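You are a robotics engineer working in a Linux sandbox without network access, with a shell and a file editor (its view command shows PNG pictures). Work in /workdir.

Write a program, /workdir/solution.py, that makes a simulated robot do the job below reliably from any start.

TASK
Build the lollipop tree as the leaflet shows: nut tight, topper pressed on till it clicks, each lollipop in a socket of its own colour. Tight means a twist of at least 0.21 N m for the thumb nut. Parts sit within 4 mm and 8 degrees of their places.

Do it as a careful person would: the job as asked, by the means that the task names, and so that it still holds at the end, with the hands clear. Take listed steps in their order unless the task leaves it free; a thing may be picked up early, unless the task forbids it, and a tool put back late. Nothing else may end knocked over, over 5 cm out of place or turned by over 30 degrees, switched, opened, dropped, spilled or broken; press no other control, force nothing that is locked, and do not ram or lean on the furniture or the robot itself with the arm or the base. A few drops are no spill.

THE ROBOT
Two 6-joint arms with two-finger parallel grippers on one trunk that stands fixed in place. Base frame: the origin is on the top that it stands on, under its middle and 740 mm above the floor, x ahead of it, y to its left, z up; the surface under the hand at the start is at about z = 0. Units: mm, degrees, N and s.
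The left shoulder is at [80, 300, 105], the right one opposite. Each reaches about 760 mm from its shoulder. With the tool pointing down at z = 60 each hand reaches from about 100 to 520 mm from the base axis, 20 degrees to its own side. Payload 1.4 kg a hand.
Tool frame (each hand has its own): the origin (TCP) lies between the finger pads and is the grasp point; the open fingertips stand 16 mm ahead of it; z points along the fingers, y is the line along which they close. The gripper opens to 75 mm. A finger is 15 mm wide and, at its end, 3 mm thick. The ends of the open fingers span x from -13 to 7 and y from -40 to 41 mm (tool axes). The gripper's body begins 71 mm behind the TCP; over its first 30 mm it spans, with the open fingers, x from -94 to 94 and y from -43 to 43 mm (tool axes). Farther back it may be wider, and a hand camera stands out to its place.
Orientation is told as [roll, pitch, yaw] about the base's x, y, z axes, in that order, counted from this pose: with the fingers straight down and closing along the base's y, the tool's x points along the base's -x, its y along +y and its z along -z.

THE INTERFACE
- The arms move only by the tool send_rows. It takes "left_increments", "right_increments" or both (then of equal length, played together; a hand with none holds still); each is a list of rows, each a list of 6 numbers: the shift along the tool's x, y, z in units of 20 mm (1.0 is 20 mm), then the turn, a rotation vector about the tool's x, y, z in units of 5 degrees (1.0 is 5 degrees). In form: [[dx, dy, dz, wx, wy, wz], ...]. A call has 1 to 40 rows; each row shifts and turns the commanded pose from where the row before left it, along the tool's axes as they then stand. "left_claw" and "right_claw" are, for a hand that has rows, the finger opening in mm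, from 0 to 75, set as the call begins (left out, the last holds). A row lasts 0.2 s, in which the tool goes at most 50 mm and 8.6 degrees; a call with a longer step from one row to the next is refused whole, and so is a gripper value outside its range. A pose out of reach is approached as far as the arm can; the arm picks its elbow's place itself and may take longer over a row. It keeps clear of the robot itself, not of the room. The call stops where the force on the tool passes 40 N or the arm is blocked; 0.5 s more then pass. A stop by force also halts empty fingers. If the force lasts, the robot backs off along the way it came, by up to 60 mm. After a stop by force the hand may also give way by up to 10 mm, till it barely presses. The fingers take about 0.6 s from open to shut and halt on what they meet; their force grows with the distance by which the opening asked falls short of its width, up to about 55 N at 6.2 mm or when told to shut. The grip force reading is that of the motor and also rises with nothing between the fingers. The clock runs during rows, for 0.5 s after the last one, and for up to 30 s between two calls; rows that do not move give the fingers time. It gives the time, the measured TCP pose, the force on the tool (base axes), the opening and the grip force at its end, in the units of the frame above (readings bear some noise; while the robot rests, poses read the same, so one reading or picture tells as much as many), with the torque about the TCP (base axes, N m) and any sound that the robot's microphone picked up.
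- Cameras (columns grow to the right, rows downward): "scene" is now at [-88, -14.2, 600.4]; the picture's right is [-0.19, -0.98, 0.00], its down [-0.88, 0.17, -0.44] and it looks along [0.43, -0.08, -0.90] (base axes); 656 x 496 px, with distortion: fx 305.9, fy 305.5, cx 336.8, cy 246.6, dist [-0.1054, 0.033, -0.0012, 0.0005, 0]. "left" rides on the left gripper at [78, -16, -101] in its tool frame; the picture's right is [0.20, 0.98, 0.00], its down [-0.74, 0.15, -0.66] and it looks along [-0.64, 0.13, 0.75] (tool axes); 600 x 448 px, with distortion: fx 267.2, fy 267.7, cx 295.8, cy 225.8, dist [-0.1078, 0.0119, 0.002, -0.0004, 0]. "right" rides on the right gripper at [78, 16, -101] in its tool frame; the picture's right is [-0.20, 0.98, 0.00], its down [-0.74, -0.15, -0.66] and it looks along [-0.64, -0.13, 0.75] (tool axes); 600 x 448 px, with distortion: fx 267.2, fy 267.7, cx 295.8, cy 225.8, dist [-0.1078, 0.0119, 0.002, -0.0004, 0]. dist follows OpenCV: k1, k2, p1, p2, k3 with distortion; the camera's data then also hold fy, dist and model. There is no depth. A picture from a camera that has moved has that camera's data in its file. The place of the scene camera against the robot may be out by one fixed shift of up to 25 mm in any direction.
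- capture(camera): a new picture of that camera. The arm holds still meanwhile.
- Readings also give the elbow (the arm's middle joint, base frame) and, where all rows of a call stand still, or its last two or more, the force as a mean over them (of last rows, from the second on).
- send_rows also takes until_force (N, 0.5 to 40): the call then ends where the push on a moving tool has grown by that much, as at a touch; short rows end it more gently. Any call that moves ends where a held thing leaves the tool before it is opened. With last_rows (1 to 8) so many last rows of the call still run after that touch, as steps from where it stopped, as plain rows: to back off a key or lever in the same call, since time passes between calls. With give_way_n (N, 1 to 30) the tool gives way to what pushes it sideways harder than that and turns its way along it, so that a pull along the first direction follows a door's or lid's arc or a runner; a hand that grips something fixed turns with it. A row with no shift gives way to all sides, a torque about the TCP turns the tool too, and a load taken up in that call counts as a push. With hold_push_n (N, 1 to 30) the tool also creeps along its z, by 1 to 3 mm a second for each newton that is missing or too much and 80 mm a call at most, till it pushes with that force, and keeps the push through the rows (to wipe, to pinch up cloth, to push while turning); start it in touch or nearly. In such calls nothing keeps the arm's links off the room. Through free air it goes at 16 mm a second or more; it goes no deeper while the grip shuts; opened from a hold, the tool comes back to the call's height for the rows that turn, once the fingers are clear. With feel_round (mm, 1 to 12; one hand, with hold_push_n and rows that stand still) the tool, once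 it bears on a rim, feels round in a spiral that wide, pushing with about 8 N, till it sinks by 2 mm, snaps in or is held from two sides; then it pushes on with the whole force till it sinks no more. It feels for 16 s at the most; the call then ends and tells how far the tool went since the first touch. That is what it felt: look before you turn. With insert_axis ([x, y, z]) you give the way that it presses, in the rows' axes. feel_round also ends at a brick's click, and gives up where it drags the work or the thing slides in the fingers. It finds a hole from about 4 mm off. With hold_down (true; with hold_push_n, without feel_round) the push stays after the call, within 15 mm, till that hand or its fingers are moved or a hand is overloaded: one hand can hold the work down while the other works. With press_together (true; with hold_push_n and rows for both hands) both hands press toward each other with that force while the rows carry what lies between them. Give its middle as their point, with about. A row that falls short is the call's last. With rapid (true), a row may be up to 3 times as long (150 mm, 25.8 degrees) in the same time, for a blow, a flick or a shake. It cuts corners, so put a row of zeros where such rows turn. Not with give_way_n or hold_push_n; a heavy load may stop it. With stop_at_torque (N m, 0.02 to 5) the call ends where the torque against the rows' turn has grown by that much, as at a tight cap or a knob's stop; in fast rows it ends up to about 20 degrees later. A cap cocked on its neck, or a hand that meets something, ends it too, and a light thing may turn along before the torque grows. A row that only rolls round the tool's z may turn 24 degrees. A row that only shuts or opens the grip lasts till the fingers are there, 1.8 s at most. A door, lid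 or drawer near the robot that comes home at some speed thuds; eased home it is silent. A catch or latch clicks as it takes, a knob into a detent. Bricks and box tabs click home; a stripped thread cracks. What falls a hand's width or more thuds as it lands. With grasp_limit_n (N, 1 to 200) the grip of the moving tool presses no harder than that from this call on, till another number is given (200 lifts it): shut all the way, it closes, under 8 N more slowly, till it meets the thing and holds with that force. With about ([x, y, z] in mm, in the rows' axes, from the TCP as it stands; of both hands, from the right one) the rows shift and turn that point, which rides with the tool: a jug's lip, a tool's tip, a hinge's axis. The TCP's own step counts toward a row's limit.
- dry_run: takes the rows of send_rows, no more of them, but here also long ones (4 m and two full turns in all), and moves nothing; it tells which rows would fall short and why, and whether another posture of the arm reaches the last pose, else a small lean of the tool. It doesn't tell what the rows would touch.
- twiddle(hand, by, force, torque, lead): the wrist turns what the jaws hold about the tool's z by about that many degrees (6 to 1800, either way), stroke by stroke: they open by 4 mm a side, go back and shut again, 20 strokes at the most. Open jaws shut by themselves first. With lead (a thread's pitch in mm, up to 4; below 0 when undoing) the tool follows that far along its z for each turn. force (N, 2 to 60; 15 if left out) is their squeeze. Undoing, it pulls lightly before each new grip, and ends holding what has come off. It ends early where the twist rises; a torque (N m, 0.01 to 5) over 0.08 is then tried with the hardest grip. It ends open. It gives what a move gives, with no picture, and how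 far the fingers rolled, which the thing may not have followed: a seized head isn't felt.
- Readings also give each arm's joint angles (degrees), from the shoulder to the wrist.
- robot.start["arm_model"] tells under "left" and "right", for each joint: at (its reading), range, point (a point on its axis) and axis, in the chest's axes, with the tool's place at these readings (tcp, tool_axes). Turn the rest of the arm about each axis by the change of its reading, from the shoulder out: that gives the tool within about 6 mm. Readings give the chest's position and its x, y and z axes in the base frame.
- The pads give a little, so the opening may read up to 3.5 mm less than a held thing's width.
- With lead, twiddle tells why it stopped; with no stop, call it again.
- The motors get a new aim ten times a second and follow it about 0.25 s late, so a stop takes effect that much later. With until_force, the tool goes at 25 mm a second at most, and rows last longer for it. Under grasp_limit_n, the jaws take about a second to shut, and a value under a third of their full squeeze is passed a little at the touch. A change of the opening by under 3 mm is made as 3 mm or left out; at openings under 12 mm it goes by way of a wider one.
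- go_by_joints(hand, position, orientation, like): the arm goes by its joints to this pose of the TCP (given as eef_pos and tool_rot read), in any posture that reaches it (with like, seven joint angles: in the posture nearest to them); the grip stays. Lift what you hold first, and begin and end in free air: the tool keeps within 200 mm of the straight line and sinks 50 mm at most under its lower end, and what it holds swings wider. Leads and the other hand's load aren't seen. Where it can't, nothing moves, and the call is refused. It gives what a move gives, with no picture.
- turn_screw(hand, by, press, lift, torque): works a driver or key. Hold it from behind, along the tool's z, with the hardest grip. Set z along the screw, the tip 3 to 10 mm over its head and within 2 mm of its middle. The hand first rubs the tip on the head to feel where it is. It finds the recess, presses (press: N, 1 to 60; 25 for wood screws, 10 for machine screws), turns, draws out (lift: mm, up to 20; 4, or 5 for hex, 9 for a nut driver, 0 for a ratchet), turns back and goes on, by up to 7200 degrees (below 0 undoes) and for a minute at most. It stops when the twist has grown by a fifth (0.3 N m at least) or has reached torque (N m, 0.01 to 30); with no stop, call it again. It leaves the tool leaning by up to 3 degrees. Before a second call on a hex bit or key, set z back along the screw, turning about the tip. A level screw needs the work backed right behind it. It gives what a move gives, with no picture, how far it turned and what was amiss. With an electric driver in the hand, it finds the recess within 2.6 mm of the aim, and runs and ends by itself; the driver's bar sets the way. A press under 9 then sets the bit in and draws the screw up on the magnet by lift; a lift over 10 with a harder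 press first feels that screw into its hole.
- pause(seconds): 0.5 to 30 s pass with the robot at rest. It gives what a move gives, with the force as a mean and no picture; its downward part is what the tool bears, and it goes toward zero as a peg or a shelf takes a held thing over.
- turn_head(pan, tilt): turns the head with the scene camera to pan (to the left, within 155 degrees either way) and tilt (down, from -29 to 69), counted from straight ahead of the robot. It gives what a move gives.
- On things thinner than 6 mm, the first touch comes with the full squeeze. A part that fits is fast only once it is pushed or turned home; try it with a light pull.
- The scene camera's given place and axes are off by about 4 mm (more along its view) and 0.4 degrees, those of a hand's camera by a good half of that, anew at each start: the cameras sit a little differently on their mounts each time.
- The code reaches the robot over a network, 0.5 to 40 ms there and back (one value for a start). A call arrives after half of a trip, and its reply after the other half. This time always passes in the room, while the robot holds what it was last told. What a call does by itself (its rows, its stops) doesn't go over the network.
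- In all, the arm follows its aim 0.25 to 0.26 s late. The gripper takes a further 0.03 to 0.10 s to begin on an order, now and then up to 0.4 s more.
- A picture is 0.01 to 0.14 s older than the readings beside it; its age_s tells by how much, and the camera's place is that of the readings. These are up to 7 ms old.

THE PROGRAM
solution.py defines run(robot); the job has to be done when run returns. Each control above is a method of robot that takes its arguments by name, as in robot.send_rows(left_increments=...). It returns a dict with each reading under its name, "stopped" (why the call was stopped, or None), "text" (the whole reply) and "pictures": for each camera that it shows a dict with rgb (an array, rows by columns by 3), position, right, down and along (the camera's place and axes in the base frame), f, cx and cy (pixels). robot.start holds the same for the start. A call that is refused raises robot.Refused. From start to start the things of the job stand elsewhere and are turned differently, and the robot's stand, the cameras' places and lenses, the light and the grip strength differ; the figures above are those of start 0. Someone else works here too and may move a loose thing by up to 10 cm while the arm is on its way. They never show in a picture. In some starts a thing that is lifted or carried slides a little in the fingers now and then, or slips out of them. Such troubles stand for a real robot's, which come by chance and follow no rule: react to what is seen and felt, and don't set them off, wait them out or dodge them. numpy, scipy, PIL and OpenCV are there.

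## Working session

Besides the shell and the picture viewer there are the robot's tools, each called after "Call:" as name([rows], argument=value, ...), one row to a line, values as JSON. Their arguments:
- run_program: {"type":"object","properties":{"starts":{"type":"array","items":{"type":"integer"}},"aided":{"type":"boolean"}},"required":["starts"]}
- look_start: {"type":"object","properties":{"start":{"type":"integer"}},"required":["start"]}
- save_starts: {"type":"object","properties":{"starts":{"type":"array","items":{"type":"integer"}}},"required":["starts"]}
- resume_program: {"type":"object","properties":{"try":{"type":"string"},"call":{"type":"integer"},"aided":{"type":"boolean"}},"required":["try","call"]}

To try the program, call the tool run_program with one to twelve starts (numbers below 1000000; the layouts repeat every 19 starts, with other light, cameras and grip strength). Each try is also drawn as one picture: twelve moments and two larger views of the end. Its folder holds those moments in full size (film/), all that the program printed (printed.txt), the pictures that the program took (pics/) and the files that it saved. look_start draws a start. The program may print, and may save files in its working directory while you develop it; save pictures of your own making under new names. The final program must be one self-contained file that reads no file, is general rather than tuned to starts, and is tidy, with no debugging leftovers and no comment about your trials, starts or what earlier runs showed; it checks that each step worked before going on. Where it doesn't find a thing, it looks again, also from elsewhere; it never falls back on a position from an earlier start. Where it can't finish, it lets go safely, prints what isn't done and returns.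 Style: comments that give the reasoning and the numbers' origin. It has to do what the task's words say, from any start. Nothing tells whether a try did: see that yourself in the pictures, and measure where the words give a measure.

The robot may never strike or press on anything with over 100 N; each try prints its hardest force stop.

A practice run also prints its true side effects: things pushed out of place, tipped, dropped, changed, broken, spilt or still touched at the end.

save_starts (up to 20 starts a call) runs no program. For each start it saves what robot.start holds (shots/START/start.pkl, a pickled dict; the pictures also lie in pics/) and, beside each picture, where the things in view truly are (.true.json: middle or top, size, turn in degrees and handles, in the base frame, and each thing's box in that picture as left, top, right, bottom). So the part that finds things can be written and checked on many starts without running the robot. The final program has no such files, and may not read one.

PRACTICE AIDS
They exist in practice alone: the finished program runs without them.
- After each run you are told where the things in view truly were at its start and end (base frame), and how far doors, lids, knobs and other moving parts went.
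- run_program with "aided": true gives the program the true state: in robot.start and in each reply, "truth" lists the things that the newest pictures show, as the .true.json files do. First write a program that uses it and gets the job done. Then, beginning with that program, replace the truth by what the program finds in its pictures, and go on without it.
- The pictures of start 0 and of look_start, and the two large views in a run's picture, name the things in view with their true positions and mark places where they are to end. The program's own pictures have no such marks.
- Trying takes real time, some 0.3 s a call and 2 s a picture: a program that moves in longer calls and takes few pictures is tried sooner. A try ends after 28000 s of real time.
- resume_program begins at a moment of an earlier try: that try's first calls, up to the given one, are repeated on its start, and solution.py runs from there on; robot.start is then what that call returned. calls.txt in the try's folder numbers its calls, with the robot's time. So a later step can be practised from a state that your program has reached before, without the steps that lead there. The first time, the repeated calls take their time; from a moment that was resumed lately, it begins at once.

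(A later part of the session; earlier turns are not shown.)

```bash
cd /workdir; cat src/80_handling.py src/90_job.py
```

```text
# ----------------------------------------------------------------------------------------------
# Taking things and putting them down
# ----------------------------------------------------------------------------------------------

class Handling(Workplace):
    """The workplace, with the means to move what lies loose on it."""

    def __init__(self, robot):
        super().__init__(robot)
        self.play = 12  # the fingers open at least this much wider than the thing
        self.failed = []  # grasps that came to nothing
        self.searched = None  # the place round which things were last looked for

    def clearances(self, arm, thing, grasps, part, play, wanted=True):
        """For any array of grasps, the least gap round the hand and the way by which it lifts the thing.

        That way is straight up, or else back along the fingers; from a rack it is along the stick.
        """
        others, balls = self.known([thing]), load_balls(thing)
        space, obstacles = Space(arm, others + rest_of(thing, part), width_of(thing, part) + play), Obstacles(others)
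        touching = min(0, obstacles.gap(balls[None, :, :3], balls[:, 3])[0]) - 1.5
        gaps, outs = np.full(grasps.shape[:-2], -99.0), np.zeros(grasps.shape[:-2] + (3,))
        for out in [-thing.axis] if racked(thing) else [Z, -grasps[..., :3, 2]]:
            out = np.broadcast_to(out, outs.shape)
            gap = space.way_gap(approaches(grasps, out), wanted & (gaps < 3) & (out[..., 2] > 0.3))
            for lift in LIFTS[1:]:
                good = gap > 0
                gap[good] -= 99 * (obstacles.gap(balls[:, :3] + lift * out[good][:, None], balls[:, 3]) < touching)
            outs[gap > gaps], gaps = out[gap > gaps], np.maximum(gap, gaps)
        return gaps, outs

    def grasp_scores(self, arm, thing, grasps, part, wanted=True):
        """A score for each grasp: by how clear the hand is, and how unlike it is to those that failed."""
        gaps, outs = self.clearances(arm, thing, grasps, part, self.play, wanted)
        scores = np.where(gaps > LEAST_GAP, 2 * np.minimum(gaps, 6), -99) - askew(thing, grasps, part) - 2 * (outs[..., 2] < 1)
        for failed in self.failed:
            alike = np.exp(2 * (np.sum(grasps[..., :3, :3] * failed[:3, :3], (-1, -2)) - 3))  # 1/e at 40 degrees
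            scores -= 12 * alike * (norm(grasps[..., :3, 3] - failed[:3, 3]) < 25)
        return scores

    def fitting_scores(self, goal, more=()):
        """For each arm, how well the goal is reached in each hold and turn of the grasp."""
        held, costs = holds(goal.thing)
        rated = []
        for arm in self.arms:
            scores = goal.rate(Space(arm, self.known() + list(more), width_of(goal.thing) + 10), held)[0]
            if "tier" in goal.thing.kind:  # its hole fits the post in two ways; the others fit in any
                scores = np.maximum(scores, np.roll(scores, len(TURNS) // 2, 1))
            else:
                scores = scores.max(1, keepdims=True) + np.zeros(len(TURNS))
            rated.append(scores - costs[:, None])
        return rated

    def best_grasp(self, things, rated):
        """Arm, thing and pose of the best grasp from which one of the things can be fitted; or None."""
        best, plan = -40, None
        for thing, (arm, fitting) in product(things, zip(self.arms, rated)):
            grasps = fitting_grasps(thing, stances(thing))
            scores = self.grasp_scores(arm, thing, grasps, BODY, fitting > -40) + fitting
            if scores.max() > best:
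                best, plan = scores.max(), (arm, thing, grasps[np.unravel_index(scores.argmax(), scores.shape)])
        return plan

    def free_spots(self, thing, rated, n=1500):
        """Poses in which a thing could lie clear of all others, and what each is worth as its next place."""
        places = self.rng.uniform([70, -520, 0], [520, 520, 0], (n, 3))
        poses = shift(places) @ turn(2, self.rng.uniform(0, 360, n)) @ laid_flat(thing.at(turn(1, 90 * (thing.kind in STALKED))))
        balls = load_balls(thing.at(np.eye(4)))
        middles = carry(poses, balls[:, :3])
        room = Obstacles(self.known([thing])).gap(middles, balls[:, 3])
        poses = poses[(room > 18) & self.on_table(middles, 50).all(1)][:250]
        # A place where no arm can take it for fitting is worth the more, the nearer it is to both.
        worth = -20 - np.max([norm(poses[:, :3, 3] - arm.foot) for arm in self.arms], 0) / 10
        turns = slice(18, 19) if thing.kind in STALKED else slice(0, None, 3)  # a lying stick is taken from above
        if rated is None:  # it will wait there while the tree grows
            worth -= np.maximum(0, 220 - norm(poses[:, :3, 3] - self.tree[0].place)) / 2
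        for arm, fitting in zip(self.arms, rated or []):
            space = Space(arm, self.known([thing]), width_of(thing) + 24)
            gaps = space.way_gap(approaches(fitting_grasps(thing, poses)[:, :, turns], Z), fitting[:, turns] > -40)
            # Two holds that will do leave some room for it to roll.
            scores = np.sort(np.where(gaps > 4, 2 * np.minimum(gaps, 6) + fitting[:, turns], -99).reshape(len(poses), -1))
            worth = np.maximum(worth, (2 * scores[:, -1] + np.maximum(scores[:, -2], 0)) / 3)
        cramped = np.max([np.maximum(0, 200 - norm(poses[:, :3, 3] - t.place)) for t in self.room if t.kind == "trunk"], 0)
        return poses, worth - cramped / 12 - norm(poses[:, :3, 3] - thing.place) / 100

    def laying_plan(self, arm, thing, width, held, spots):
        """For each way that a thing is held (tool poses in its frame) and each spot, the tool's pose and a score."""
        space = Space(arm, self.known([thing]), width + 10)
        if thing.kind in STALKED:  # it may lie on any side: the one that keeps the hand off the table and upright
            rolls = turn(2, np.arange(0, 360, 3.0))
            tools = spots[0] @ rolls[:, None] @ held
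            lowest = (carry(tools, space.hand[:, :3])[..., 2] - space.hand[:, 3]).min(-1)
            held = rolls[(np.minimum(lowest, 3) - 10 * tools[..., 2, 2]).argmax(0)] @ held
        poses = spots @ held[:, None]
        gaps = space.way_gap(approaches(poses, Z))
        return poses, np.where(gaps > 0, 2 * np.minimum(gaps, 6), -999)

    def best_shift(self, thing, rated):
        """Score, arm and grasp for laying a thing where it is better taken, with the spots and their worth."""
        spots, worth = self.free_spots(thing, rated)
        best, plan = -300, None
        for arm, part in product(self.arms if len(spots) else [], (BODY, STICK) if thing.kind == "lollipop" else (BODY,)):
            grasps = any_grasps(thing, part)
            scores = self.grasp_scores(arm, thing, grasps, part)
            good = np.argsort(-scores - self.rng.uniform(0, 3, len(scores)))[:16]
            good = good[scores[good] > -40]
            near = np.argsort(-np.where(norm(spots[:, :3, 3] - arm.foot) < 480, worth, -999))[:50]
            if len(good):
                laying = self.laying_plan(arm, thing, width_of(thing, part), inverse(thing.pose) @ grasps[good], spots[near])[1]
                total = scores[good] + (laying + worth[near]).max(1)
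                if total.max() > best:
                    best, plan = total.max(), ((arm, thing, grasps[good[total.argmax()]], part), spots, worth)
        return best, plan

    def reach(self, arm, pose):
        """Takes a hand to the pose from which it goes straight into a tight place, and comes back to."""
        self.park(but=arm)
        self.travel(arm, arm.joints(pose))
        arm.way_back = pose, arm.width + 10 if arm.load else arm.opening

    def finds_as_known(self, thing, view):
        """Places a thing anew by a close view. If it or a neighbour has gone, it looks for them instead."""
        fit = refit(thing, [view], self.known([thing]), (6, 3, 1.2))
        sure, pose = belief(thing, fit), fit.pose
        if thing.kind in STALKED and sure < 0.6 and not rests(thing):
            sure, pose = surest([(sure, pose), fit_stalk(thing, [view], self.known([thing]))])
        log("seen", thing.name, sure, pose[:3, 3] - thing.place)
        # A neighbour that has gone from its place may now lie under the fingers.
        fresh = self.searched is not None and norm(self.searched - thing.place) < 5
        neighbours = [t for t in self.things if t is not thing and t.kind != "leaflet" and norm(t.place - thing.place) < 220]
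        lost = [t for t in neighbours if not fresh and self.gone(t, [view])] + [thing] * int(sure < 0.4)
        self.searched = thing.place if lost else None
        if lost:
            log("lost", [t.name for t in lost])
            self.things = [t for t in self.things if t not in lost]
            self.search(lost[-1].place * [1, 1, 0])
        else:
            thing.pose = pose
        return not lost

    def pick(self, arm, thing, grasp, part=BODY):
        """Takes a thing and lifts it; tells whether it did."""
        width, before = width_of(thing, part), thing.pose
        rooms = [(play, *self.clearances(arm, thing, grasp[None], part, play)) for play in (26, 20, self.play)]
        play, _, (out,) = max(rooms, key=lambda room: min(room[0] / 2, room[1][0] + 4))
        if abs(arm.opening - width - play) > 1:
            arm.claw(width + play)
        self.failed.append(grasp)
        self.reach(arm, shift(HOVER * out) @ grasp)
        if not self.finds_as_known(thing, snap(arm)):
            return False
        after = thing.pose if "tier" in thing.kind else frame(thing.place, thing.axis, before[:3, 0])
        grasp = after @ inverse(before) @ grasp
        if norm(grasp[:3, 3] - self.failed[-1][:3, 3]) > 3 and self.clearances(arm, thing, grasp[None], part, play)[0][0] < 0:
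            return False
        arm.way_back = shift(HOVER * out) @ grasp, arm.opening
        there = not arm.line(shift(7 * out) @ grasp) and arm.settle(grasp, (0, 0, 8))
        if there:
            arm.claw(0)
        log("shut", there, part, out, arm.opening, step_of(inverse(grasp) @ arm.pose), arm.force)
        self.things.remove(thing)
        if not there or not -4.5 < arm.opening - width < 3:
            arm.back_out()
            self.search(thing.place * [1, 1, 0])
            return False
        load = thing.at(inverse(arm.pose) @ thing.pose)
        if part == BODY:  # the fingers have drawn it to their middle
            load.pose = shift(-middle_of(load) * Y) @ load.pose
        if thing.kind in RINGS and load.axis[2] > 0:
            load.pose = end_for_end(load)
        arm.load, arm.width = load, width
        self.failed.pop()
        arm.back_out()
        return True

    def measure_load(self, arm, views):
        """Finds how the held thing sits in the fingers; tells how sure that is."""
        held, others = arm.held, self.things + self.tree
        if held.kind in STALKED:
            sure, pose = fit_stalk(held, views, others + [arm.as_seen()])
        else:
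            if held.kind == "nut":  # over the white tier its wall mirrors that, and only its face looks like brass
                held.solids = [rod((HEIGHTS["nut"] - 0.6) * Z, HEIGHTS["nut"] * Z, width_of(held) / 2, "brass")]
            fit = Fit(held, views, (2, 1, 2, 2, 4, 3), (4, 2, 1), others, arm.pose)
            sure, pose = belief(held, fit), fit.pose
        log("held", sure, (inverse(arm.pose) @ pose - arm.load.pose)[:3, 3], step_of(inverse(arm.pose) @ pose @ inverse(arm.load.pose))[3:], arm.opening)
        if sure > 0.3:
            arm.load.pose = inverse(arm.pose) @ pose
        return sure

    def lay_down(self, arm, spots, worth):
        """Lays the held thing at the best of the spots; from a little higher if the fingers would meet the table."""
        thing = arm.held
        for drop in (0.5, 6, 15) if len(spots) else ():
            poses, scores = self.laying_plan(arm, thing, arm.width, inverse(arm.load.pose)[None], shift(drop * Z) @ spots)
            if scores.max() > 0:
                break
        else:
            raise Trouble(f"there is no room to lay the {thing.name} down")
        pose = poses[0, (scores[0] + worth).argmax()]
        self.reach(arm, shift(HOVER * Z) @ pose)
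        arm.line(shift(7 * Z) @ pose, 8)
        arm.settle(pose, middle_of(arm.load), 1.0)
        thing.pose, arm.load = laid_flat(arm.held), None
        self.things.append(thing)
        arm.back_out()
        log("laid", self.things[-1].place, drop)

    def shift_aside(self, things, rated):
        """Lays one of the things where it is better taken; tells whether there was a grasp for that.

        If need be, it makes do with less room round the fingers and less distance from the robot itself.
        """
        usual = self.room, self.play
        tight = trunk([arm.foot for arm in self.arms], 2) + [t for t in self.room if t.kind != "trunk"], 7
        for self.room, self.play in usual, tight:
            try:
                _, plan = max([self.best_shift(thing, rated) for thing in things] + [(-999, None)], key=lambda plan: plan[0])
                taken = plan and self.pick(*plan[0])
            finally:
                self.room, self.play = usual
            if taken:
                self.lay_down(plan[0][0], *plan[1:])
            if plan:
                return True
        return False

    def fetch(self, goal):
        """Gets the goal's part into a hand, held so that it can be fitted; gives that arm."""
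        rated = self.fitting_scores(goal)
        if max(scores.max() for scores in rated) < -40:
            raise Trouble(f"no hand can reach the place of the {goal.thing.name}")
        for _ in range(8):
            things = [thing for thing in self.things if thing.name == goal.thing.name]
            plan = self.best_grasp(things, rated)
            if not things:
                self.search()
                if not any(thing.name == goal.thing.name for thing in self.things):
                    break
            elif plan:
                if self.pick(*plan):
                    return plan[0]
            elif not self.shift_aside(things, rated):
                neighbours = [t for t in self.things if t not in things and t.kind not in ("rack", "leaflet")
                              and any(norm(t.place - thing.place) < 130 for thing in things)]
                if not self.shift_aside(neighbours, None):
                    break
        raise Trouble(f"the {goal.thing.name} couldn't be found or taken")


# ----------------------------------------------------------------------------------------------
# The job
# ----------------------------------------------------------------------------------------------

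class Job(Builder):
    """The steps in the leaflet's order, each checked, and tried again where it failed."""

    TRIES = 5

    def __init__(self, robot):
        super().__init__(robot)
        self.undone = ["the sleeves and tiers", "the nut", "the topper", "the lower lollipops", "the upper lollipops"]

    def free_hands(self):
        """Backs both hands out and lays down what they hold."""
        for arm in self.arms:
            arm.back_out()
        for arm in self.arms:
            if arm.load:
                self.lay_down(arm, *self.free_spots(arm.held, None))

    def recover(self):
        """Gets back to empty hands, and to knowing where the tree and the loose parts are."""
        near = min((arm.pose[:3, 3] for arm in self.arms), key=lambda place: place[2]) * [1, 1, 0]
        self.free_hands()
        self.measure_tree()
        if self.missing():
            self.search(near)

    def attempt(self, step, *arguments):
        failed = False
        for _ in range(self.TRIES):
            try:
                if failed:
                    self.recover()
                return step(*arguments)
            except Trouble as trouble:
                print(f"Trying again: {trouble}.")
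                log("TROUBLE", trouble, [f.name for f in _tb.extract_tb(trouble.__traceback__)][1:])
                failed, last = True, trouble
        raise last

    def confirm(self, goal, views):
        """Whether a part sits in its seat; where these views don't show that, it looks from elsewhere."""
        return views and self.sits(goal, views) or self.sits(goal, self.look_at(goal.seat[:3, 3], 2, (170, 240), (20, 60)))

    def fit(self, goal):
        """Gets a part into its seat, and sees that it is there."""
        views = (self.plant if goal.thing.kind in STALKED else self.slip_on)(goal)
        # The short sleeve is red on red and can't be seen; the height of the tier on it tells.
        if goal.thing.kind != "short sleeve" and self.confirm(goal, views) is False:
            self.tree.pop()
            raise Trouble(f"the {goal.thing.name} isn't in its seat")
        ck(self, goal.thing.kind.replace(" ", ""))

    def stack(self):
        """The sleeves and the tiers."""
        self.attempt(self.measure_post)
        z = HEIGHTS["base"]
        for thing in sleeve("short sleeve"), tier("large tier"), sleeve("long sleeve"), tier("small tier"):
            self.attempt(self.fit, Goal(thing, self.tree[0], shift(z * Z), STUD_TOP + 5 - z, (0, 12, 25, 40)))
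            z += HEIGHTS[thing.kind]

    def fasten(self):
        """The nut."""
        self.attempt(self.fit, Goal(nut(), self.tree[0], shift(THREAD_TOP * Z), STUD_TOP + 4 - THREAD_TOP, (0, 12)))
        self.attempt(self.screw, Goal(nut(), self.tree[0], shift(STACK_TOP * Z), STUD_TOP + 8 - STACK_TOP))
        self.attempt(self.measure_tree)
        ck(self, "tight")

    def crown(self):
        """The topper. Its place is given on the upper tier, which the cameras can see, and lined up by the nut."""
        upper, thing = self.tiers[1], topper()
        hub = HEIGHTS[upper.kind]
        pose = shift(Z * (hub + STUD_TOP - STACK_TOP - TOPPER_DEPTH + length_of(thing))) @ FLIP
        mark = rod(Z * hub, Z * (hub + HEIGHTS["nut"]), width_of(nut()) / 2, "brass")
        self.attempt(self.fit, Goal(thing, upper, pose, TOPPER_DEPTH + 4, mark=mark))
        self.attempt(self.press_topper)
        self.attempt(self.measure_tree)
        ck(self, "pressed")

    def empty_sockets(self, goals):
        """Those of the goals whose seats are empty when the tree is looked at from round about."""
        self.measure_tree()
        views = self.look_at(self.tiers[1].place, 3, (200, 260), (30, 65))
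        empty = [goal for goal in goals if self.sits(goal, views) is False and self.confirm(goal, []) is False]
        self.tree = [thing for thing in self.tree if all(norm(thing.place - goal.seat[:3, 3]) > 10 for goal in empty)]
        return empty

    def fill(self, tier):
        """A tier's lollipops; gives the goals that are left. One that fails doesn't hold up the others."""
        goals = left = self.socket_goals(tier)
        for _ in range(2):
            for goal in left:
                try:
                    self.attempt(self.fit, goal)
                except Trouble as trouble:
                    print(f"Leaving it for now: {trouble}.")
                    self.attempt(self.recover)
            left = self.attempt(self.empty_sockets, goals)
            if not left:
                break
        return left

    def build(self):
        for tries_left in (2, 1, 0):
            try:
                self.survey()
                break
            except Trouble:
                if not tries_left:
                    raise
        if self.missing():
            self.search()
        ck(self, "survey")
        for step in self.stack, self.fasten, self.crown:
            step()
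            self.undone.pop(0)
        for thing in self.tiers:
            left = self.fill(thing)
            self.undone.pop(0)
            self.undone += [f"a {goal.thing.name} in the {thing.name}" for goal in left]

    def finish(self):
        """Lets go of everything and takes the hands clear, as far as that can be done."""
        for step in self.free_hands, self.park:
            try:
                step()
            except Trouble as trouble:
                print(f"While clearing the hands: {trouble}.")
        print("Not done: " + "; ".join(self.undone) if self.undone else "The tree is built.")


def main(robot):
    job = Job(robot)
    try:
        job.build()
    except Trouble as trouble:
        print(f"Giving up: {trouble}.")
    finally:
        job.finish()
```

```bash
cd /workdir; cat src/85_building.py
```

```text
# ----------------------------------------------------------------------------------------------
# Looking at the tree
# ----------------------------------------------------------------------------------------------

class Watching(Handling):
    """The workplace, with the means to measure the tree and what is held over it."""

    @property
    def tiers(self):
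        return [thing for thing in self.tree if "tier" in thing.kind]

    def hands(self):
        """The arms and their loads, as things that hide others."""
        return [arm.as_seen() for arm in self.arms] + [arm.held for arm in self.arms if arm.load]

    def move_tree(self, motion):
        for thing in self.tree:
            thing.pose = motion @ thing.pose

    def measure_post(self):
        """Finds the post's place and turn from straight above, where its chamfer shows grey on red."""
        thing = self.tree[0]
        views = self.look_at(thing.place + CHAMFER * Z, 2, (120, 160), (82, 90))
        if not views:
            raise Trouble("no arm can look down the post")
        yaws, scores = np.arange(0, 180, 3.0), 0
        spots = [(a * x, b * y, CHAMFER + 1) for x, y in ((6.5, 0), (6.5, 3), (0, 7), (3, 7)) for a in (-1, 1) for b in (-1, 1)]
        for view in views:
            red = likeness(tint(view.colours(carry(shift(thing.place) @ turn(2, yaws), spots))), "red")
            scores = scores + red[:, 8:].sum(1) - red[:, :8].sum(1)
        rough = shift(thing.place) @ turn(2, yaws[ndimage.gaussian_filter1d(scores, 3, mode="wrap").argmax()])
        fits = [Fit(Thing("chamfer", thing.solids[3:], rough), [view], (2, 2, 0.1, 0.1, 0.1, 10), (2.5, 1.2, 0.8)) for view in views]
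        steps = [step_of(inverse(rough) @ fit.pose) for fit in fits if fit.quality > 0.5]
        if not steps:
            raise Trouble("the post's turn can't be made out")
        self.move_tree(rough @ pose_of(np.median(steps, 0) * [1, 1, 0, 0, 0, 1]) @ inverse(thing.pose))
        log("post", thing.place, bearing(thing.pose[:3, 0]), np.array(steps)[:, 5])

    def measure_tree(self):
        """Finds anew how the tree stands: its base is loose, and the tiers have some play on the post."""
        guide = (self.tiers or self.tree)[0]
        views = self.look_at(guide.place + 45 * Z, 2, (180, 250), (40, 70))
        fit = refit(guide, views, self.known([guide]))
        found = guide.at(fit.pose)
        if belief(guide, fit) < 0.4:
            self.park()
            views.append(self.head.look(bearing(guide.place)))
            found = find_large(guide, views, self.known(self.tree), norm((GRID - guide.place)[..., :2]) < 130)
        if not found:
            raise Trouble("the tree isn't in sight")
        log("tree", belief(guide, fit), step_of(inverse(guide.pose) @ found.pose))
        self.move_tree(laid_flat(found) @ inverse(laid_flat(guide)))
        for thing in self.tiers:
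            fit = Fit(thing, views, (2, 2, 1, 0.5, 0.5, 3), (4, 2, 1.2), self.known([thing]))
            log("tier", belief(thing, fit), step_of(inverse(thing.pose) @ fit.pose))
            if belief(thing, fit) > 0.3:
                thing.pose = fit.pose
        if not self.tiers:
            self.measure_post()

    def watch(self, arm, goal):
        """Puts the free hand's camera where it sees the held stalk from the side; gives that arm, or None."""
        other, end = self.arms[arm is self.arms[0]], end_of(arm.held)
        seated = arm.as_thing(arm.joints(goal.seat @ inverse(arm.load.pose)))
        q, eyes = self.viewpoints(other, end, (130, 280), (5, 70), [seated, arm.held])
        blocking = Obstacles(self.things + self.tree + [arm.as_seen()])
        shown = sum(~blocking.hide(eyes, end + goal.out * up) * worth for up, worth in ((-6, 0.4), (12, 0.4), (32, 0.2)))
        # The holding hand's own camera can't tell how the stalk swings about the line of the grip.
        scores = shown * np.abs(unit(eyes - end) @ arm.pose[:3, 1]) * np.sqrt(150 / norm(eyes - end))
        for k in np.argsort(-scores)[:3]:
            try:
                if scores[k] > 0.15:
                    self.travel(other, q[k])
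                    log("watch", len(q), scores[k], eyes[k] - end)
                    return other
            except Trouble:
                continue
        log("watch", len(q), "none")
        return None

    def views_of(self, goal, arms):
        """New views by these arms (None: the head), each shifted till the goal's mark is where it shows it.

        What is measured in them is then free of the cameras' own errors, which reach a millimetre or two.
        """
        views = [snap(arm) if arm else self.head.look(bearing(goal.parent.place)) for arm in arms]
        tier, mark, beliefs = goal.parent, Thing("mark", [goal.mark], goal.parent.pose), []
        others = [thing for thing in self.tree if thing is not tier] + self.hands()
        for view in views:
            whole = Fit(tier, [view], (2, 2, 1, 0.3, 0.3, 1), (4, 2), others)
            close = Fit(mark.at(whole.pose), [view], (1, 1, 1, 0.1, 0.1, 0.1), (2, 1), others + [tier])
            off, ray = middle_of(mark.at(close.pose)) - middle_of(mark), unit(middle_of(mark) - view.eye)
            beliefs.append(max(belief(tier, whole), belief(mark, close) - 0.3))
            log(" view", belief(tier, whole), close.quality, off - ray * (off @ ray))
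            if beliefs[-1] > 0.25:
                view.pose = shift(ray * (off @ ray) - off) @ view.pose
        if max(beliefs) < 0.25:
            raise Trouble("the tree isn't where it was")
        return views

    def sits(self, goal, views):
        """Whether the views show a part in its seat; None if they don't show the seat."""
        thing = goal.thing.at(goal.seat)
        if thing.kind in STALKED:  # its ball can't stay there unless the stalk is home
            thing = Thing("ball", thing.solids[:1], thing.pose)
        others = [other for other in self.tree if other.name != goal.thing.name or norm(other.place - thing.place) > 10]
        fit = Fit(thing, views, (3, 3, 3, 1, 1, 3), (5, 2.5, 1.2), others + self.hands())
        log("sits", goal.thing.name, fit.count.sum(), belief(thing, fit), step_of(inverse(goal.seat) @ fit.pose))
        if fit.count.sum() < 20:
            return None
        return bool(belief(thing, fit) > 0.3 and -7 < goal.height_of(thing.at(fit.pose)) < 4)


# ----------------------------------------------------------------------------------------------
# Building the tree
# ----------------------------------------------------------------------------------------------

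TIGHT = 0.36  # N m beyond the free nut's drag: well over the 0.21 asked, and half of what turns the base


class Builder(Watching):
    """The leaflet's steps."""

    def bring(self, arm, goal):
        """Holds the part over its place, turned about its axis as suits the hold; gives the slide."""
        turns = TURNS[::18] if "tier" in goal.thing.kind else TURNS
        space = Space(arm, self.known(), width_of(goal.thing) + 10)
        scores, slides = (a[0] for a in goal.rate(space, arm.load.pose[None], turns))
        if scores.max() < 0:
            raise Trouble(f"the {goal.thing.name} sits badly in the fingers")
        # Good turns to either side leave room to twist; chance makes a second try differ from the first.
        best = (scores + 0.1 * ndimage.gaussian_filter1d(np.maximum(scores, 0), 2, mode="wrap")
                + self.rng.uniform(0, 0.5, len(turns))).argmax()
        goal.pose = goal.pose @ turns[best]
        log("bring", goal.thing.name, arm.name, scores[best], slides[best], angle(arm.load.axis, Z))
        self.reach(arm, goal.at(goal.start + 8) @ inverse(arm.load.pose))
        return slides[best]

    def line_up(self, arm, goal):
        """Puts the held part's end just over its place; tells whether the hold, as now known, allows that."""
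        space = Space(arm, self.known(), width_of(goal.thing) + 6)
        if goal.rate(space, arm.load.pose[None], TURNS[:1])[0].max() < 0:
            return False
        arm.settle(goal.at(goal.start) @ inverse(arm.load.pose), end_of(arm.load), 0.4)
        arm.way_back = goal.at(goal.start + 8) @ inverse(arm.load.pose), width_of(goal.thing) + 10
        return True

    def lower(self, arm, goal, height, twist):
        """Lowers the held part to this height over its seat, and tells whether it got there.

        Where it catches, the arm's softness leaves it bearing with a few newtons. It is then twisted
        and circled: turning takes away the friction that keeps it from centring.
        """
        phase = np.linspace(0, 360, 17)
        for radius in (0, 1.5, 3, 4.5):
            aside = shift(radius * heading(phase) * np.minimum(1, np.minimum(phase, 360 - phase) / 60)[:, None])
            poses = goal.at(height) @ aside @ turn(2, twist * np.sin(np.radians(phase))) @ inverse(arm.load.pose)
            if arm.follow(poses) if radius else arm.line(poses[0], 5):
                return False
            log("lower", height, radius, step_of(inverse(goal.at(height)) @ arm.held.pose), arm.force)
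            if goal.height_of(arm.held) < height + 3.5:
                return True
        return False

    def leave(self, arm, goal):
        """Lets the part go in its seat and lifts the hand off it."""
        arm.load = None
        self.tree.append(goal.thing.at(goal.seat))
        arm.back_out()

    def slip_on(self, goal):
        """Puts a sleeve, a tier or the nut onto the post."""
        arm = self.fetch(goal)
        twist = 6 if "tier" in goal.thing.kind else 20  # a tier has only the play of its hole on the post
        for _ in range(3):
            slide = self.bring(arm, goal)
            views = [snap(arm), self.head.look(bearing(goal.parent.place))]
            self.measure_load(arm, views[:1])
            guide = (self.tiers or self.tree)[0]
            fit = refit(guide, views, self.known([guide]) + self.hands(), (4, 2))
            log("guide", fit.count.sum(), belief(guide, fit), (fit.pose - guide.pose)[:3, 3])
            if fit.count.sum() > 30 and (belief(guide, fit) < 0.2 or norm((fit.pose - guide.pose)[:2, 3]) > 5):
                raise Trouble("the tree isn't where it was")
            # It goes 9 mm past each edge that it can catch on: the stud's tip, then the post's chamfer.
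            heights = sorted({max(slide, z - goal.seat[2, 3]) for z in (STUD_TOP - 9, CHAMFER - 9, 0)}, reverse=True)
            if self.line_up(arm, goal) and all(self.lower(arm, goal, height, twist) for height in heights):
                self.leave(arm, goal)
                return [snap(arm)]
            arm.back_out()
        raise Trouble(f"the {goal.thing.name} doesn't go onto the post")

    def plant(self, goal):
        """Puts a lollipop into its socket, or the topper onto the stud."""
        arm = self.fetch(goal)
        self.measure_load(arm, [snap(arm)])
        for _ in range(3):
            self.bring(arm, goal)
            watchers = arm, self.watch(arm, goal)

            def miss():
                """How far the stalk is off its place's middle, at the height of its end or of the mouth."""
                if self.measure_load(arm, self.views_of(goal, watchers)) < 0.3:
                    return np.inf
                off = norm(carry(inverse(goal.seat), [end_of(arm.held)])[0, :2])
                log(" off", carry(inverse(goal.seat), [end_of(arm.held)])[0, :2], goal.height_of(arm.held))
                dump(self, "over", arm, goal, watchers)
                return off

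            ready = miss() < 30 and self.line_up(arm, goal)
            for _ in range(2):
                if not ready or miss() < 0.8:
                    break
                ready = self.line_up(arm, goal)
            stages = [(goal.start - 12, 0), (-1, 0)] if goal.thing.kind == "lollipop" else [(0, 15)]
            # A stick beside its socket would be 8 mm off.
            if ready and all(self.lower(arm, goal, *stage) for stage in stages) and miss() < 4 and goal.height_of(arm.held) < 7:
                self.leave(arm, goal)
                return self.views_of(goal, watchers)
            arm.back_out()
        raise Trouble(f"the {goal.thing.name} doesn't go into its place")

    def screw_plan(self, goal):
        """The arm, the nut's pose in its hand, and the first and last turn of the longest clear stroke."""
        plans, held = [], np.array([hold(goal.thing, 180 - tilt) for tilt in TILTS])
        ways = goal.at([0, 8, goal.start]) @ (TURNS @ inverse(held)[:, None])[:, :, None]
        for arm in self.arms:
            gaps = Space(arm, self.known([self.tree[-1]]), width_of(goal.thing) + 10).way_gap(ways)
            q = arm.joints(ways[:, :, 0])
            for k, first in product(range(len(held)), range(len(TURNS))):
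                n = 0
                while n < 17 and gaps[k, first - n] > 4 and np.abs(q[k, first - n] - q[k, first]).max() <= 15 * n:
                    n += 1
                plans.append((n, arm, held[k], 10.0 * first, 10.0 * (first - n + 1)))
        n, *plan = max(plans, key=lambda plan: plan[0])
        log("screw", n, plan[0].name, angle(plan[1][:3, 2], Z))
        if n < 4:
            raise Trouble("no hand has room to turn the nut")
        return plan

    def tighten(self, arm, grip, first, last, drag):
        """One stroke in small steps, with the twist read at rest after each; tells whether the nut is tight.

        The twist grows by 0.025 N m a degree once the nut bears. Where it stays high without growing,
        the base or the fingers are slipping, and more turning would gain nothing.
        """
        a, twist, high = first, 0, 0
        while a > last and twist < TIGHT and high < 5:
            a = max(last, a - (12 if twist < 0.1 and a < first else 4))
            arm.follow([grip(a)] * 3)
            twist = arm.torque[2] - drag
            high = high + 1 if twist > 0.26 else 0
            log("  twist", a, twist, arm.opening)
        return twist >= TIGHT or high == 5

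    def screw(self, goal):
        """Runs the nut down its thread, stroke by stroke, and tightens it."""
        thing = self.tree[-1]
        arm, held, first, last = self.screw_plan(goal)
        opening, drags = width_of(thing) + 10, [0.05]

        def grip(a):
            return goal.at(goal.height_of(thing)) @ turn(2, a) @ inverse(held)

        arm.claw(opening)
        self.reach(arm, goal.at(goal.start) @ turn(2, first) @ inverse(held))
        arm.line(grip(first))
        for _ in range(int(3 * 360 * (THREAD_TOP - goal.seat[2, 3]) / PITCH / (first - last))):  # thrice what it takes
            arm.settle(grip(first), held[:3, 3], 0.8)
            fit = Fit(thing, [snap(arm)], (1, 1, 2, 0.2, 0.2, 1), (3, 2, 1))
            if fit.quality > 0.4:
                thing.pose = goal.at(goal.height_of(thing.at(fit.pose)))
            arm.claw(0)
            log("stroke", fit.quality, goal.height_of(thing), arm.opening, np.median(drags))
            if abs(arm.opening - width_of(thing)) > 4:
                raise Trouble("the fingers missed the nut")
            tight = False
            if goal.height_of(thing) > 2.5:
                arm.follow([grip(a) for a in np.linspace(first, last, int((first - last) / 7) + 2)] + [grip(last)] * 2)
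                drags.append(arm.torque[2])
            else:
                tight = self.tighten(arm, grip, first, last, np.median(drags))
            arm.line(arm.pose)
            arm.claw(opening)
            here = first - (first + 20 - bearing((inverse(goal.seat) @ arm.pose @ held)[:3, 0])) % 360 + 20
            arm.follow([grip(a) for a in np.linspace(here, first, int(abs(first - here) / 7) + 2)])
            if tight:
                arm.back_out()
                thing.pose = goal.seat
                return
            thing.pose = goal.at(max(0, goal.height_of(thing) - PITCH * (first - last) / 360))
        raise Trouble("the nut doesn't come tight")

    def press_plan(self, thing):
        """The arm and the grasp on the topper's ball in which pressing it down bends the wrist least."""
        held = np.array([hold(thing, slant) for slant in range(-30, 51, 5)])
        grasps, plans = (thing.pose @ TURNS @ inverse(held)[:, None]).reshape(-1, 4, 4), []
        for arm in self.arms:
            space = Space(arm, self.known([thing]), width_of(thing) + self.play)
            gaps, q = space.way_gap(shift([-8 * Z, 0 * Z, 40 * Z]) @ grasps[:, None]), arm.joints(grasps)
            lead = arm.lead(q, -30 * Z, thing.place)
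            costs = np.where((gaps > 4) & (spare(q + lead) > 0), norm(lead * LEVERS), np.inf)
            plans.append((costs.min(), arm, grasps[costs.argmin()]))
        cost, arm, grasp = min(plans, key=lambda plan: plan[0])
        if np.isinf(cost):
            raise Trouble("no hand can press on the topper")
        return arm, grasp

    def press_topper(self):
        """Takes the topper from above and presses it down, harder by steps, till it clicks."""
        thing = self.tree[-1]
        arm, grasp = self.press_plan(thing)
        middle = carry(inverse(grasp), [thing.place])[0]
        arm.claw(width_of(thing) + self.play)
        self.reach(arm, shift(40 * Z) @ grasp)
        arm.line(grasp)
        arm.settle(grasp, middle)
        arm.claw(0)
        if abs(arm.opening - width_of(thing)) > 4:
            raise Trouble("the fingers missed the topper")
        rest, height, fast = arm.aim, arm.pose[2, 3], False
        for force in range(9, 37, 3):  # push fits take up to 30 N, and the robot stops at 40
            stopped = arm.press(rest, -force * Z, middle)
            log("press", force, stopped, arm.force, arm.pose[2, 3] - height, arm.reply.get("heard"))
            if stopped:
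                raise Trouble("the arm gave up pressing the topper")
            if fast:  # this step more has seated it fully
                break
            fast = "heard" in arm.reply["text"]
        if not fast:  # it may have clicked before; if so, a light pull won't lift it
            arm.press(rest, 3 * Z, middle)
            fast = arm.pose[2, 3] < height + 2
        arm.press(rest, 0 * Z, middle)
        arm.back_out()
        if not fast:
            raise Trouble("the topper didn't click")

    def socket_goals(self, tier):
        """The goals of a tier's lollipops, in an order in which none is walled in by the others."""
        goals, order = [], []
        for socket in tier.solids[2:]:
            thing = lollipop(socket.colour)
            pose = socket.pose @ shift(Z * (SOCKET_LENGTH / 2 - SOCKET_DEPTH + length_of(thing))) @ FLIP
            goals.append(Goal(thing, tier, pose, SOCKET_DEPTH + 4, mark=socket))
        while goals:  # the one that is easiest to reach with all the others in place comes last
            ease = [np.maximum(self.fitting_scores(goal, [g.thing.at(g.seat) for g in goals if g is not goal]), 0).sum()
                    for goal in goals]
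            order.insert(0, goals.pop(np.argmax(ease)))
        return order
```

```bash
cd /workdir; cat dev/hook.py dev/full.py dev/lib.py; echo ------; cat /tmp/t5.py; echo -----; cat /tmp/t7.py; echo ----; cat /tmp/t8.py
```

```text
# ---- dev only ----
import pickle as _pk, time as _tm, os as _os, traceback as _tb
np.set_printoptions(linewidth=200, suppress=True, precision=1)
_CAP, _BAD = [6000, 9], [0]
class Spy:
    def __init__(s, robot):
        s._r = robot; s.start = robot.start; s.Refused = robot.Refused; s.n = 0; s.log = [('start', {}, s._lite(robot.start))]; s.truth = {}; s.t0=_tm.time(); s._see(robot.start)
    def _see(s, r):
        if r.get('truth'): s.truth = r['truth']
    def _lite(s, r):
        r = dict(r)
        if r.get('pictures'): r['pictures'] = {k: {a: b for a, b in p.items() if a != 'rgb'} for k, p in r['pictures'].items()}
        return r
    def __getattr__(s, name):
        if name.startswith('_'): raise AttributeError(name)
        def call(**kw):
            if _tm.time() - s.t0 > _CAP[0] or _BAD[0] > _CAP[1]: raise KeyboardInterrupt('dev cap')
            r = getattr(s._r, name)(**kw); s.n += 1; s.log.append((name, kw, s._lite(r))); s._see(r)
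            return r
        return call
    def dump(s): _pk.dump(s.log, open('log.pkl', 'wb'))
class _P(_pk.Pickler):
    def persistent_id(s, o):
        if isinstance(o, Spy): return 'robot'
        if isinstance(o, type) and globals().get(o.__name__) is o and o.__name__ not in ('Rotation',): return o.__name__
def ck_load(f, robot=None):
    class U(_pk.Unpickler):
        def persistent_load(s, n): return robot if n == 'robot' else globals()[n]
    import gzip
    return U(open(f, 'rb')).load()
def ck(w, name):
    r = w.head.robot; w.dev = None; f = f'ck_{r.n}_{name}.pkl'; cal = getattr(w, 'calibration', None)
    if cal: del w.calibration
    _P(open(f, 'wb')).dump(w)
    log(f, 'clock', round(max(a.reply['clock'] for a in w.arms)), 'real', round(_tm.time() - r.t0))
def _resume(robot):
    if robot.start.get('clock', 0) == 0 and 'left_eef_pos' in robot.start and not _os.path.exists('/workdir/dev/resume.txt'): return None
    f = open('/workdir/dev/resume.txt').read().strip(); w = ck_load('/workdir/runs/' + f, robot); robot.n = int(f.split('ck_')[1].split('_')[0]); return w
def run(robot):
    robot = Spy(robot); _R.append(robot)
    try: experiment(robot, _resume(robot))
    except KeyboardInterrupt: print('dev cap')
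    except Exception: print(_tb.format_exc()[-500:])
    finally: robot.dump()
_R = []
def log(*a): _BAD[0] += a[0] == 'TROUBLE'; print(_R[0].n if _R else '', *[round(float(x), 2) if isinstance(x, (float, np.floating)) else x for x in a], file=open('log.txt', 'a'))
def tru(robot, name, near):
    c = [t for t in robot.truth if t['name'] == name]
    t = min(c, key=lambda t: norm(np.array(t['centre']) - near)) if c else None
    return t and (np.array(t['centre']), t.get('yaw'), t.get('tilt'))
def extra(arm): return [l for l in arm.reply['text'].split('\n') if l and not l.startswith(('left_', 'right_', 'clock', 'chest', 'head')) and 'allow a turn' not in l]
def dump(w, name, *a):
    w.dev = a; r = w.head.robot; cal = w.__dict__.pop('calibration', None); _P(open(f'ck_{r.n}_{name}.pkl', 'wb')).dump(w)
def experiment(robot, w):
    import resource
    main(robot); log('end', round(_tm.time() - robot.t0), 'cpu', round(_tm.process_time()), 'rss', resource.getrusage(0).ru_maxrss // 1000)
import glob,pickle,time,sys,os
for _f in sorted(glob.glob('/workdir/src/*.py')): exec(compile(open(_f).read(),_f,'exec'))
np.set_printoptions(linewidth=200,suppress=True,precision=2)
def readlog(run):
    run=run if '/' in run else '/workdir/runs/'+run
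    L=pickle.load(open(run+'/log.pkl','rb')); files=sorted(glob.glob(run+'/pics/*.png'),key=lambda f:int(os.path.basename(f).split('_')[0]))
    for c in L[0][2]['pictures']: L[0][2]['pictures'][c]['file']=f'{run}/pics/000_{c}.png'
    files=[f for f in files if not os.path.basename(f).startswith('000')]
    for n,kw,r in L[1:]:
        for c in (r.get('pictures') or {}):
            f=files.pop(0); assert f.endswith(c+'.png'),(f,c); r['pictures'][c]['file']=f
    return L
def pic(p): return dict(p,rgb=cv2.imread(p['file'])[...,::-1].copy())
class _R: pass
def survey(run,cal=True):
    L=readlog(run); R=_R(); R.start=L[0][2]; arms=[Arm(R,n) for n in('left','right')]; V=[];S=[];head=Head(R);truth={}
    for n,kw,r in L[1:]:
        if n=='capture':
            c=kw['camera']
            if c=='scene': S.append(View(pic(r['pictures'][c]),head))
            else: V.append(View(pic(r['pictures'][c]),arms[c=='right']))
        else:
            for a in arms: a.note(r)
        for t in r.get('truth') or []: truth[(t['name'],)+tuple(t['centre'])]=t
    return arms,head,V,S,list(truth.values())
def centre(t): return t.place+t.axis*{'lollipop':32.4,'short sleeve':11,'long sleeve':22.5,'large tier':15,'small tier':15}.get(t.kind,0)
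def versus(things,T):
    E=[]
    for t in things:
        c=[np.array(u['centre'])-centre(t) for u in T if u['name']==t.name]
        if c and min(norm(np.array(c)))<25: E.append(np.r_[centre(t),-min(c,key=norm)])
    return np.array(E)
def rigid(E):
    A=np.c_[np.r_[np.c_[np.ones(len(E)),np.zeros(len(E)),-E[:,1],E[:,0]],np.c_[np.zeros(len(E)),np.ones(len(E)),E[:,0],E[:,1]]]]; b=np.r_[E[:,3],E[:,4]]; w=np.ones(len(b))
    for _ in range(5): s=np.linalg.lstsq(A*w[:,None],b*w,rcond=None)[0]; w=1/np.sqrt(1+(A@s-b)**2)
    return s*[1,1,57.3,1000],np.median(abs(A@s-b))
def make(kind,colour,pose,h):
    t={'lollipop':lambda:lollipop(colour),'topper':topper,'nut':nut,'base':base,'leaflet':leaflet,'rack':lambda:rack(192 if h>85 else 144)}.get(kind,lambda:(tier if 'tier' in kind else sleeve)(kind))()
    return t.at(pose)
def save(rows,f='/tmp/a.png'):
    rows=[np.hstack([np.pad(i,((0,max(j.shape[0] for j in r)-i.shape[0]),(0,0),(0,0))) for i in r]) for r in rows if len(r)]; w=max(r.shape[1] for r in rows)
    cv2.imwrite(f,np.vstack([np.pad(r,((0,0),(0,w-r.shape[1]),(0,0))) for r in rows])[...,::-1])
def tile(L,n,f='/tmp/a.png'): save([L[i:i+n] for i in range(0,len(L),n)],f)
def ortho(V,z,x0,x1,y0,y1,s,fn=None):
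    xs=np.arange(x1,x0,-1/s); ys=np.arange(y1,y0,-1/s)
    P=np.stack(np.broadcast_arrays(xs[:,None],ys[None,:],float(z)),-1); L=[]
    for v in V:
        uv=v.pixels(P); im=sample(fn(v) if fn else v.rgb,uv).astype(np.float32); im[sample(v.free,uv,False)==0]=np.nan; L.append(im)
    import warnings; warnings.simplefilter('ignore')
    return np.nan_to_num(np.nanmedian(L,0))
def label(im,t,p=(4,14)): im=np.ascontiguousarray(im); cv2.putText(im,str(t),p,0,.45,(0,255,255)); return im
def show(t,v,size=300,half=None,reach=1.5,others=(),text='',at=None):
    a,b=t.bounds(); c=(a+b)/2 if at is None else at; half=half or norm(b-a)/2; u=v.pixels(c); s=size/2/(half*v.scale(c)*1.1)
    im=cv2.warpAffine(v.rgb,np.array([[s,0,size/2-s*u[0]],[0,s,size/2-s*u[1]]]),(size,size),flags=cv2.INTER_CUBIC)
    if reach:
        e=Edges(t,v,reach,others)
        for p,q,w in zip(v.pixels(carry(t.pose,e.points)),e.pixels,e.strength):
            cv2.circle(im,tuple(((p-u)*s+size/2).round().astype(int).tolist()),1,(0,255,255) if w>.3 else (0,0,255),-1)
            if w>.3: cv2.circle(im,tuple(((q-u)*s+size/2).round().astype(int).tolist()),0,(255,255,255),-1); cv2.line(im,tuple(((p-u)*s+size/2).round().astype(int).tolist()),tuple(((q-u)*s+size/2).round().astype(int).tolist()),(0,255,0))
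    return label(im,text)
def state(k):
    arms,head,V,S,T=survey(f'006_start{k}'); C=Calibration.__new__(Calibration); C.arms,C.head,C.views=arms,head,V+S
    C.x,th=pickle.load(open(f'/tmp/st{k}.pkl','rb')); C.apply()
    return arms,V,S,T,[make(*t) for t in th],C
exec(open('/workdir/dev/hook.py').read().split('def _resume')[0])
np.set_printoptions(linewidth=200,suppress=True,precision=2)
def ckl(f): return ck_load(sorted(glob.glob('/workdir/runs/'+f))[-1])
def plane(v,o,a,b,ra,rb,s,grid=10):
    A=np.arange(ra[0],ra[1],1/s); B=np.arange(rb[1],rb[0],-1/s); im=sample(v.rgb,v.pixels(o+A[None,:,None]*a+B[:,None,None]*b)).copy()
    for g in range(int(np.ceil(rb[0]/grid))*grid,int(rb[1]),grid):
        r=int((rb[1]-g)*s); im[min(r,len(im)-1),::6]=(0,255,255); cv2.putText(im,str(g),(0,r),0,.35,(0,255,0))
    for g in range(int(np.ceil(ra[0]/grid))*grid,int(ra[1]),grid): im[::6,int((g-ra[0])*s)]=(0,255,255)
    return im
def replay(run,w,a=1,b=None,L=None):
    """views (by call) of a run under w's calibration; leaves the arms as at call b"""
    L=L or readlog(run); V={}
    for i,(n,kw,r) in list(enumerate(L))[:b]:
        if n=='capture':
            c=kw['camera']
            if i>=a: V[i]=View(pic(r['pictures'][c]),w.head if c=='scene' else w.arms[c=='right'])
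        elif n=='send_rows': w.arms['right_increments' in kw].note(r)
    return V
SURVEYS={**{k:f'030_start{k}' for k in range(1,11)},**{k:f'023_start{k}' for k in (0,12,13,14,15,16,17,18)}}
def surveyed(k):
    run=SURVEYS[k]; f=sorted(glob.glob(f'/workdir/runs/{run}/ck_*_survey.pkl'))[0]; w=ck_load(f)
    return w,list(replay(run,w,1,int(f.split('ck_')[1].split('_')[0])+1).values())
def draw(im,t,x1,y1,s,col=(0,255,255)):
    for so in t.solids:
        P=carry(t.pose,so.corners if so.corners is not None else ring(so.skin,0)+so.pose[:3,3]); P=np.c_[(y1-P[:,1])*s,(x1-P[:,0])*s]
        cv2.polylines(im,[cv2.convexHull(P.round().astype(np.int32))],True,col,1)
------
exec(open('/workdir/dev/lib.py').read())
old={'np':np}; old.update(globals()); exec(open('/workdir/dev/old/src_030/65_finding.py').read(),old)
rng=np.random.default_rng(0); R=[]
F=sorted(glob.glob('/workdir/runs/030_*/ck_*_over.pkl'),key=lambda f:(f.split('/')[3],int(f.split('ck_')[1].split('_')[0])))
part=int(sys.argv[1])
for f in F[part::2]:
    w=ck_load(f); arm,goal,watchers=w.dev; views=[a.last_view for a in watchers if a]; held=arm.held; others=w.things+w.tree+[arm.as_seen()]
    p0=mounted_about(held.pose,np.r_[rng.normal(size=3)*0.8,arm.pose[:3,1]*rng.normal()*6])
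    t0=time.time(); sn,pn=fit_stalk(held.at(p0),views,others); dt=time.time()-t0; po,so=pn,goal.height_of(held)
    t=held.at(pn); b=band_scores(t,views,others,DIRECTIONS); d=DIRECTIONS[b.argmax()]
    per=[float(side_scores(t,[v],others,t.axis[None],0.6)[0]) for v in views]
    R.append((f[14:],held.kind,len(views),norm(end_of(t)-end_of(held)),norm(end_of(held.at(po))-end_of(held)),sn,so,min(per),b.max(),band_scores(t,views,others,t.axis[None])[0],min(angle(d,t.axis),angle(-d,t.axis)),dt))
pickle.dump(R,open(f'/tmp/r5_{part}.pkl','wb'))
-----
exec(open('/workdir/dev/lib.py').read())
F=sorted(glob.glob('/workdir/runs/030_*/ck_*_over.pkl'),key=lambda f:(f.split('/')[3],int(f.split('ck_')[1].split('_')[0])))
BAD={'4':(829,835,841,849,494,500),'9':(566,572,578,586)}
part=int(sys.argv[1]); out=[]
for f in F[part::2]:
    if int(f.split('ck_')[1].split('_')[0]) in BAD.get(f.split('start')[1].split('/')[0],()): continue
    w=ck_load(f); arm,goal,watchers=w.dev; views=[a.last_view for a in watchers if a]; held=arm.held; others=w.things+w.tree+[arm.as_seen()]
    if goal.height_of(held)<10 or len(views)<2: continue
    sw=np.arange(-20,20.1,0.5); dirs=np.array([Rotation.from_rotvec(arm.pose[:3,1]*a,degrees=True).apply(held.axis) for a in sw])
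    along=np.linspace(held.solids[0].skin+4,length_of(held)-1,24)
    radius=30-np.min([s.distance(Z*along[:,None]+30*X) for s in held.solids[1:]],0)[:,None]
    mid=held.place+dirs[:,None]*along[:,None]; D=[]
    for v in views:
        shown=~hidden(held.place+held.axis*along[:,None],v,others); across=unit(np.cross(dirs,held.place-v.eye))[:,None]
        offs=[radius*0]+[s*(radius+d) for d in(-1.2,1.2,-0.6,0.6) for s in(-1,1)]
        D.append((np.array([v.colours(mid+across*o) for o in offs]),shown*v.sees(mid),shown.sum()))
    out.append((f[14:],held.kind,D,band_scores(held,views,others,dirs)))
pickle.dump(out,open(f'/tmp/r7_{part}.pkl','wb'))
----
exec(open('/workdir/dev/lib.py').read())
R=sorted(pickle.load(open('/tmp/r7_0.pkl','rb'))+pickle.load(open('/tmp/r7_1.pkl','rb')),key=lambda r:r[0]); sw=np.arange(-20,20.1,0.5)
def score(D,sat=0.3,smooth=0,pale=0,both=0.5):
    s=0;n=0
    for C,shown,k in D:
        Lg=np.log(C+6); sides=[np.clip(norm(Lg[1+i]-Lg[3+i])/sat,0,1) for i in(0,1)]
        e=both*np.minimum(*sides)+(1-both)*np.mean(sides,0)
        if smooth:
            d=norm(np.diff(Lg[0],axis=1)); d=np.concatenate([d[:,:1],d],1); e=e/(1+(d/smooth)**2)
        if pale:
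            a,b=tint(C[0]); e=e*np.clip(2-np.hypot(a-0.08,b-0.14)/pale,0,1)
        s=s+(e*shown).sum(1); n+=k
    return s/max(n,12)
def test(prior=0.03,**kw):
    bad=0;tot=0;worst=[]
    for f,kind,D,band in R:
        s=score(D,**kw)+np.minimum(band,0.85*band.max()); b=0
        for p in(-10,-6,-3,0,3,6,10):
            t=s-prior*np.log1p(((sw-p)/2)**2); b+=abs(sw[t.argmax()])>1.6; tot+=1
        bad+=b; worst+=[f[4:-9]]*int(b>3)
    print(prior,kw,round(100*bad/tot,1),len(worst),worst[:7])
print(len(R))
test(); test(0.01)
for sat in(0.15,0.3,0.5):
  for sm in(0,0.15,0.3):
    for pale in(0,0.25): test(0.015,sat=sat,smooth=sm,pale=pale)
```

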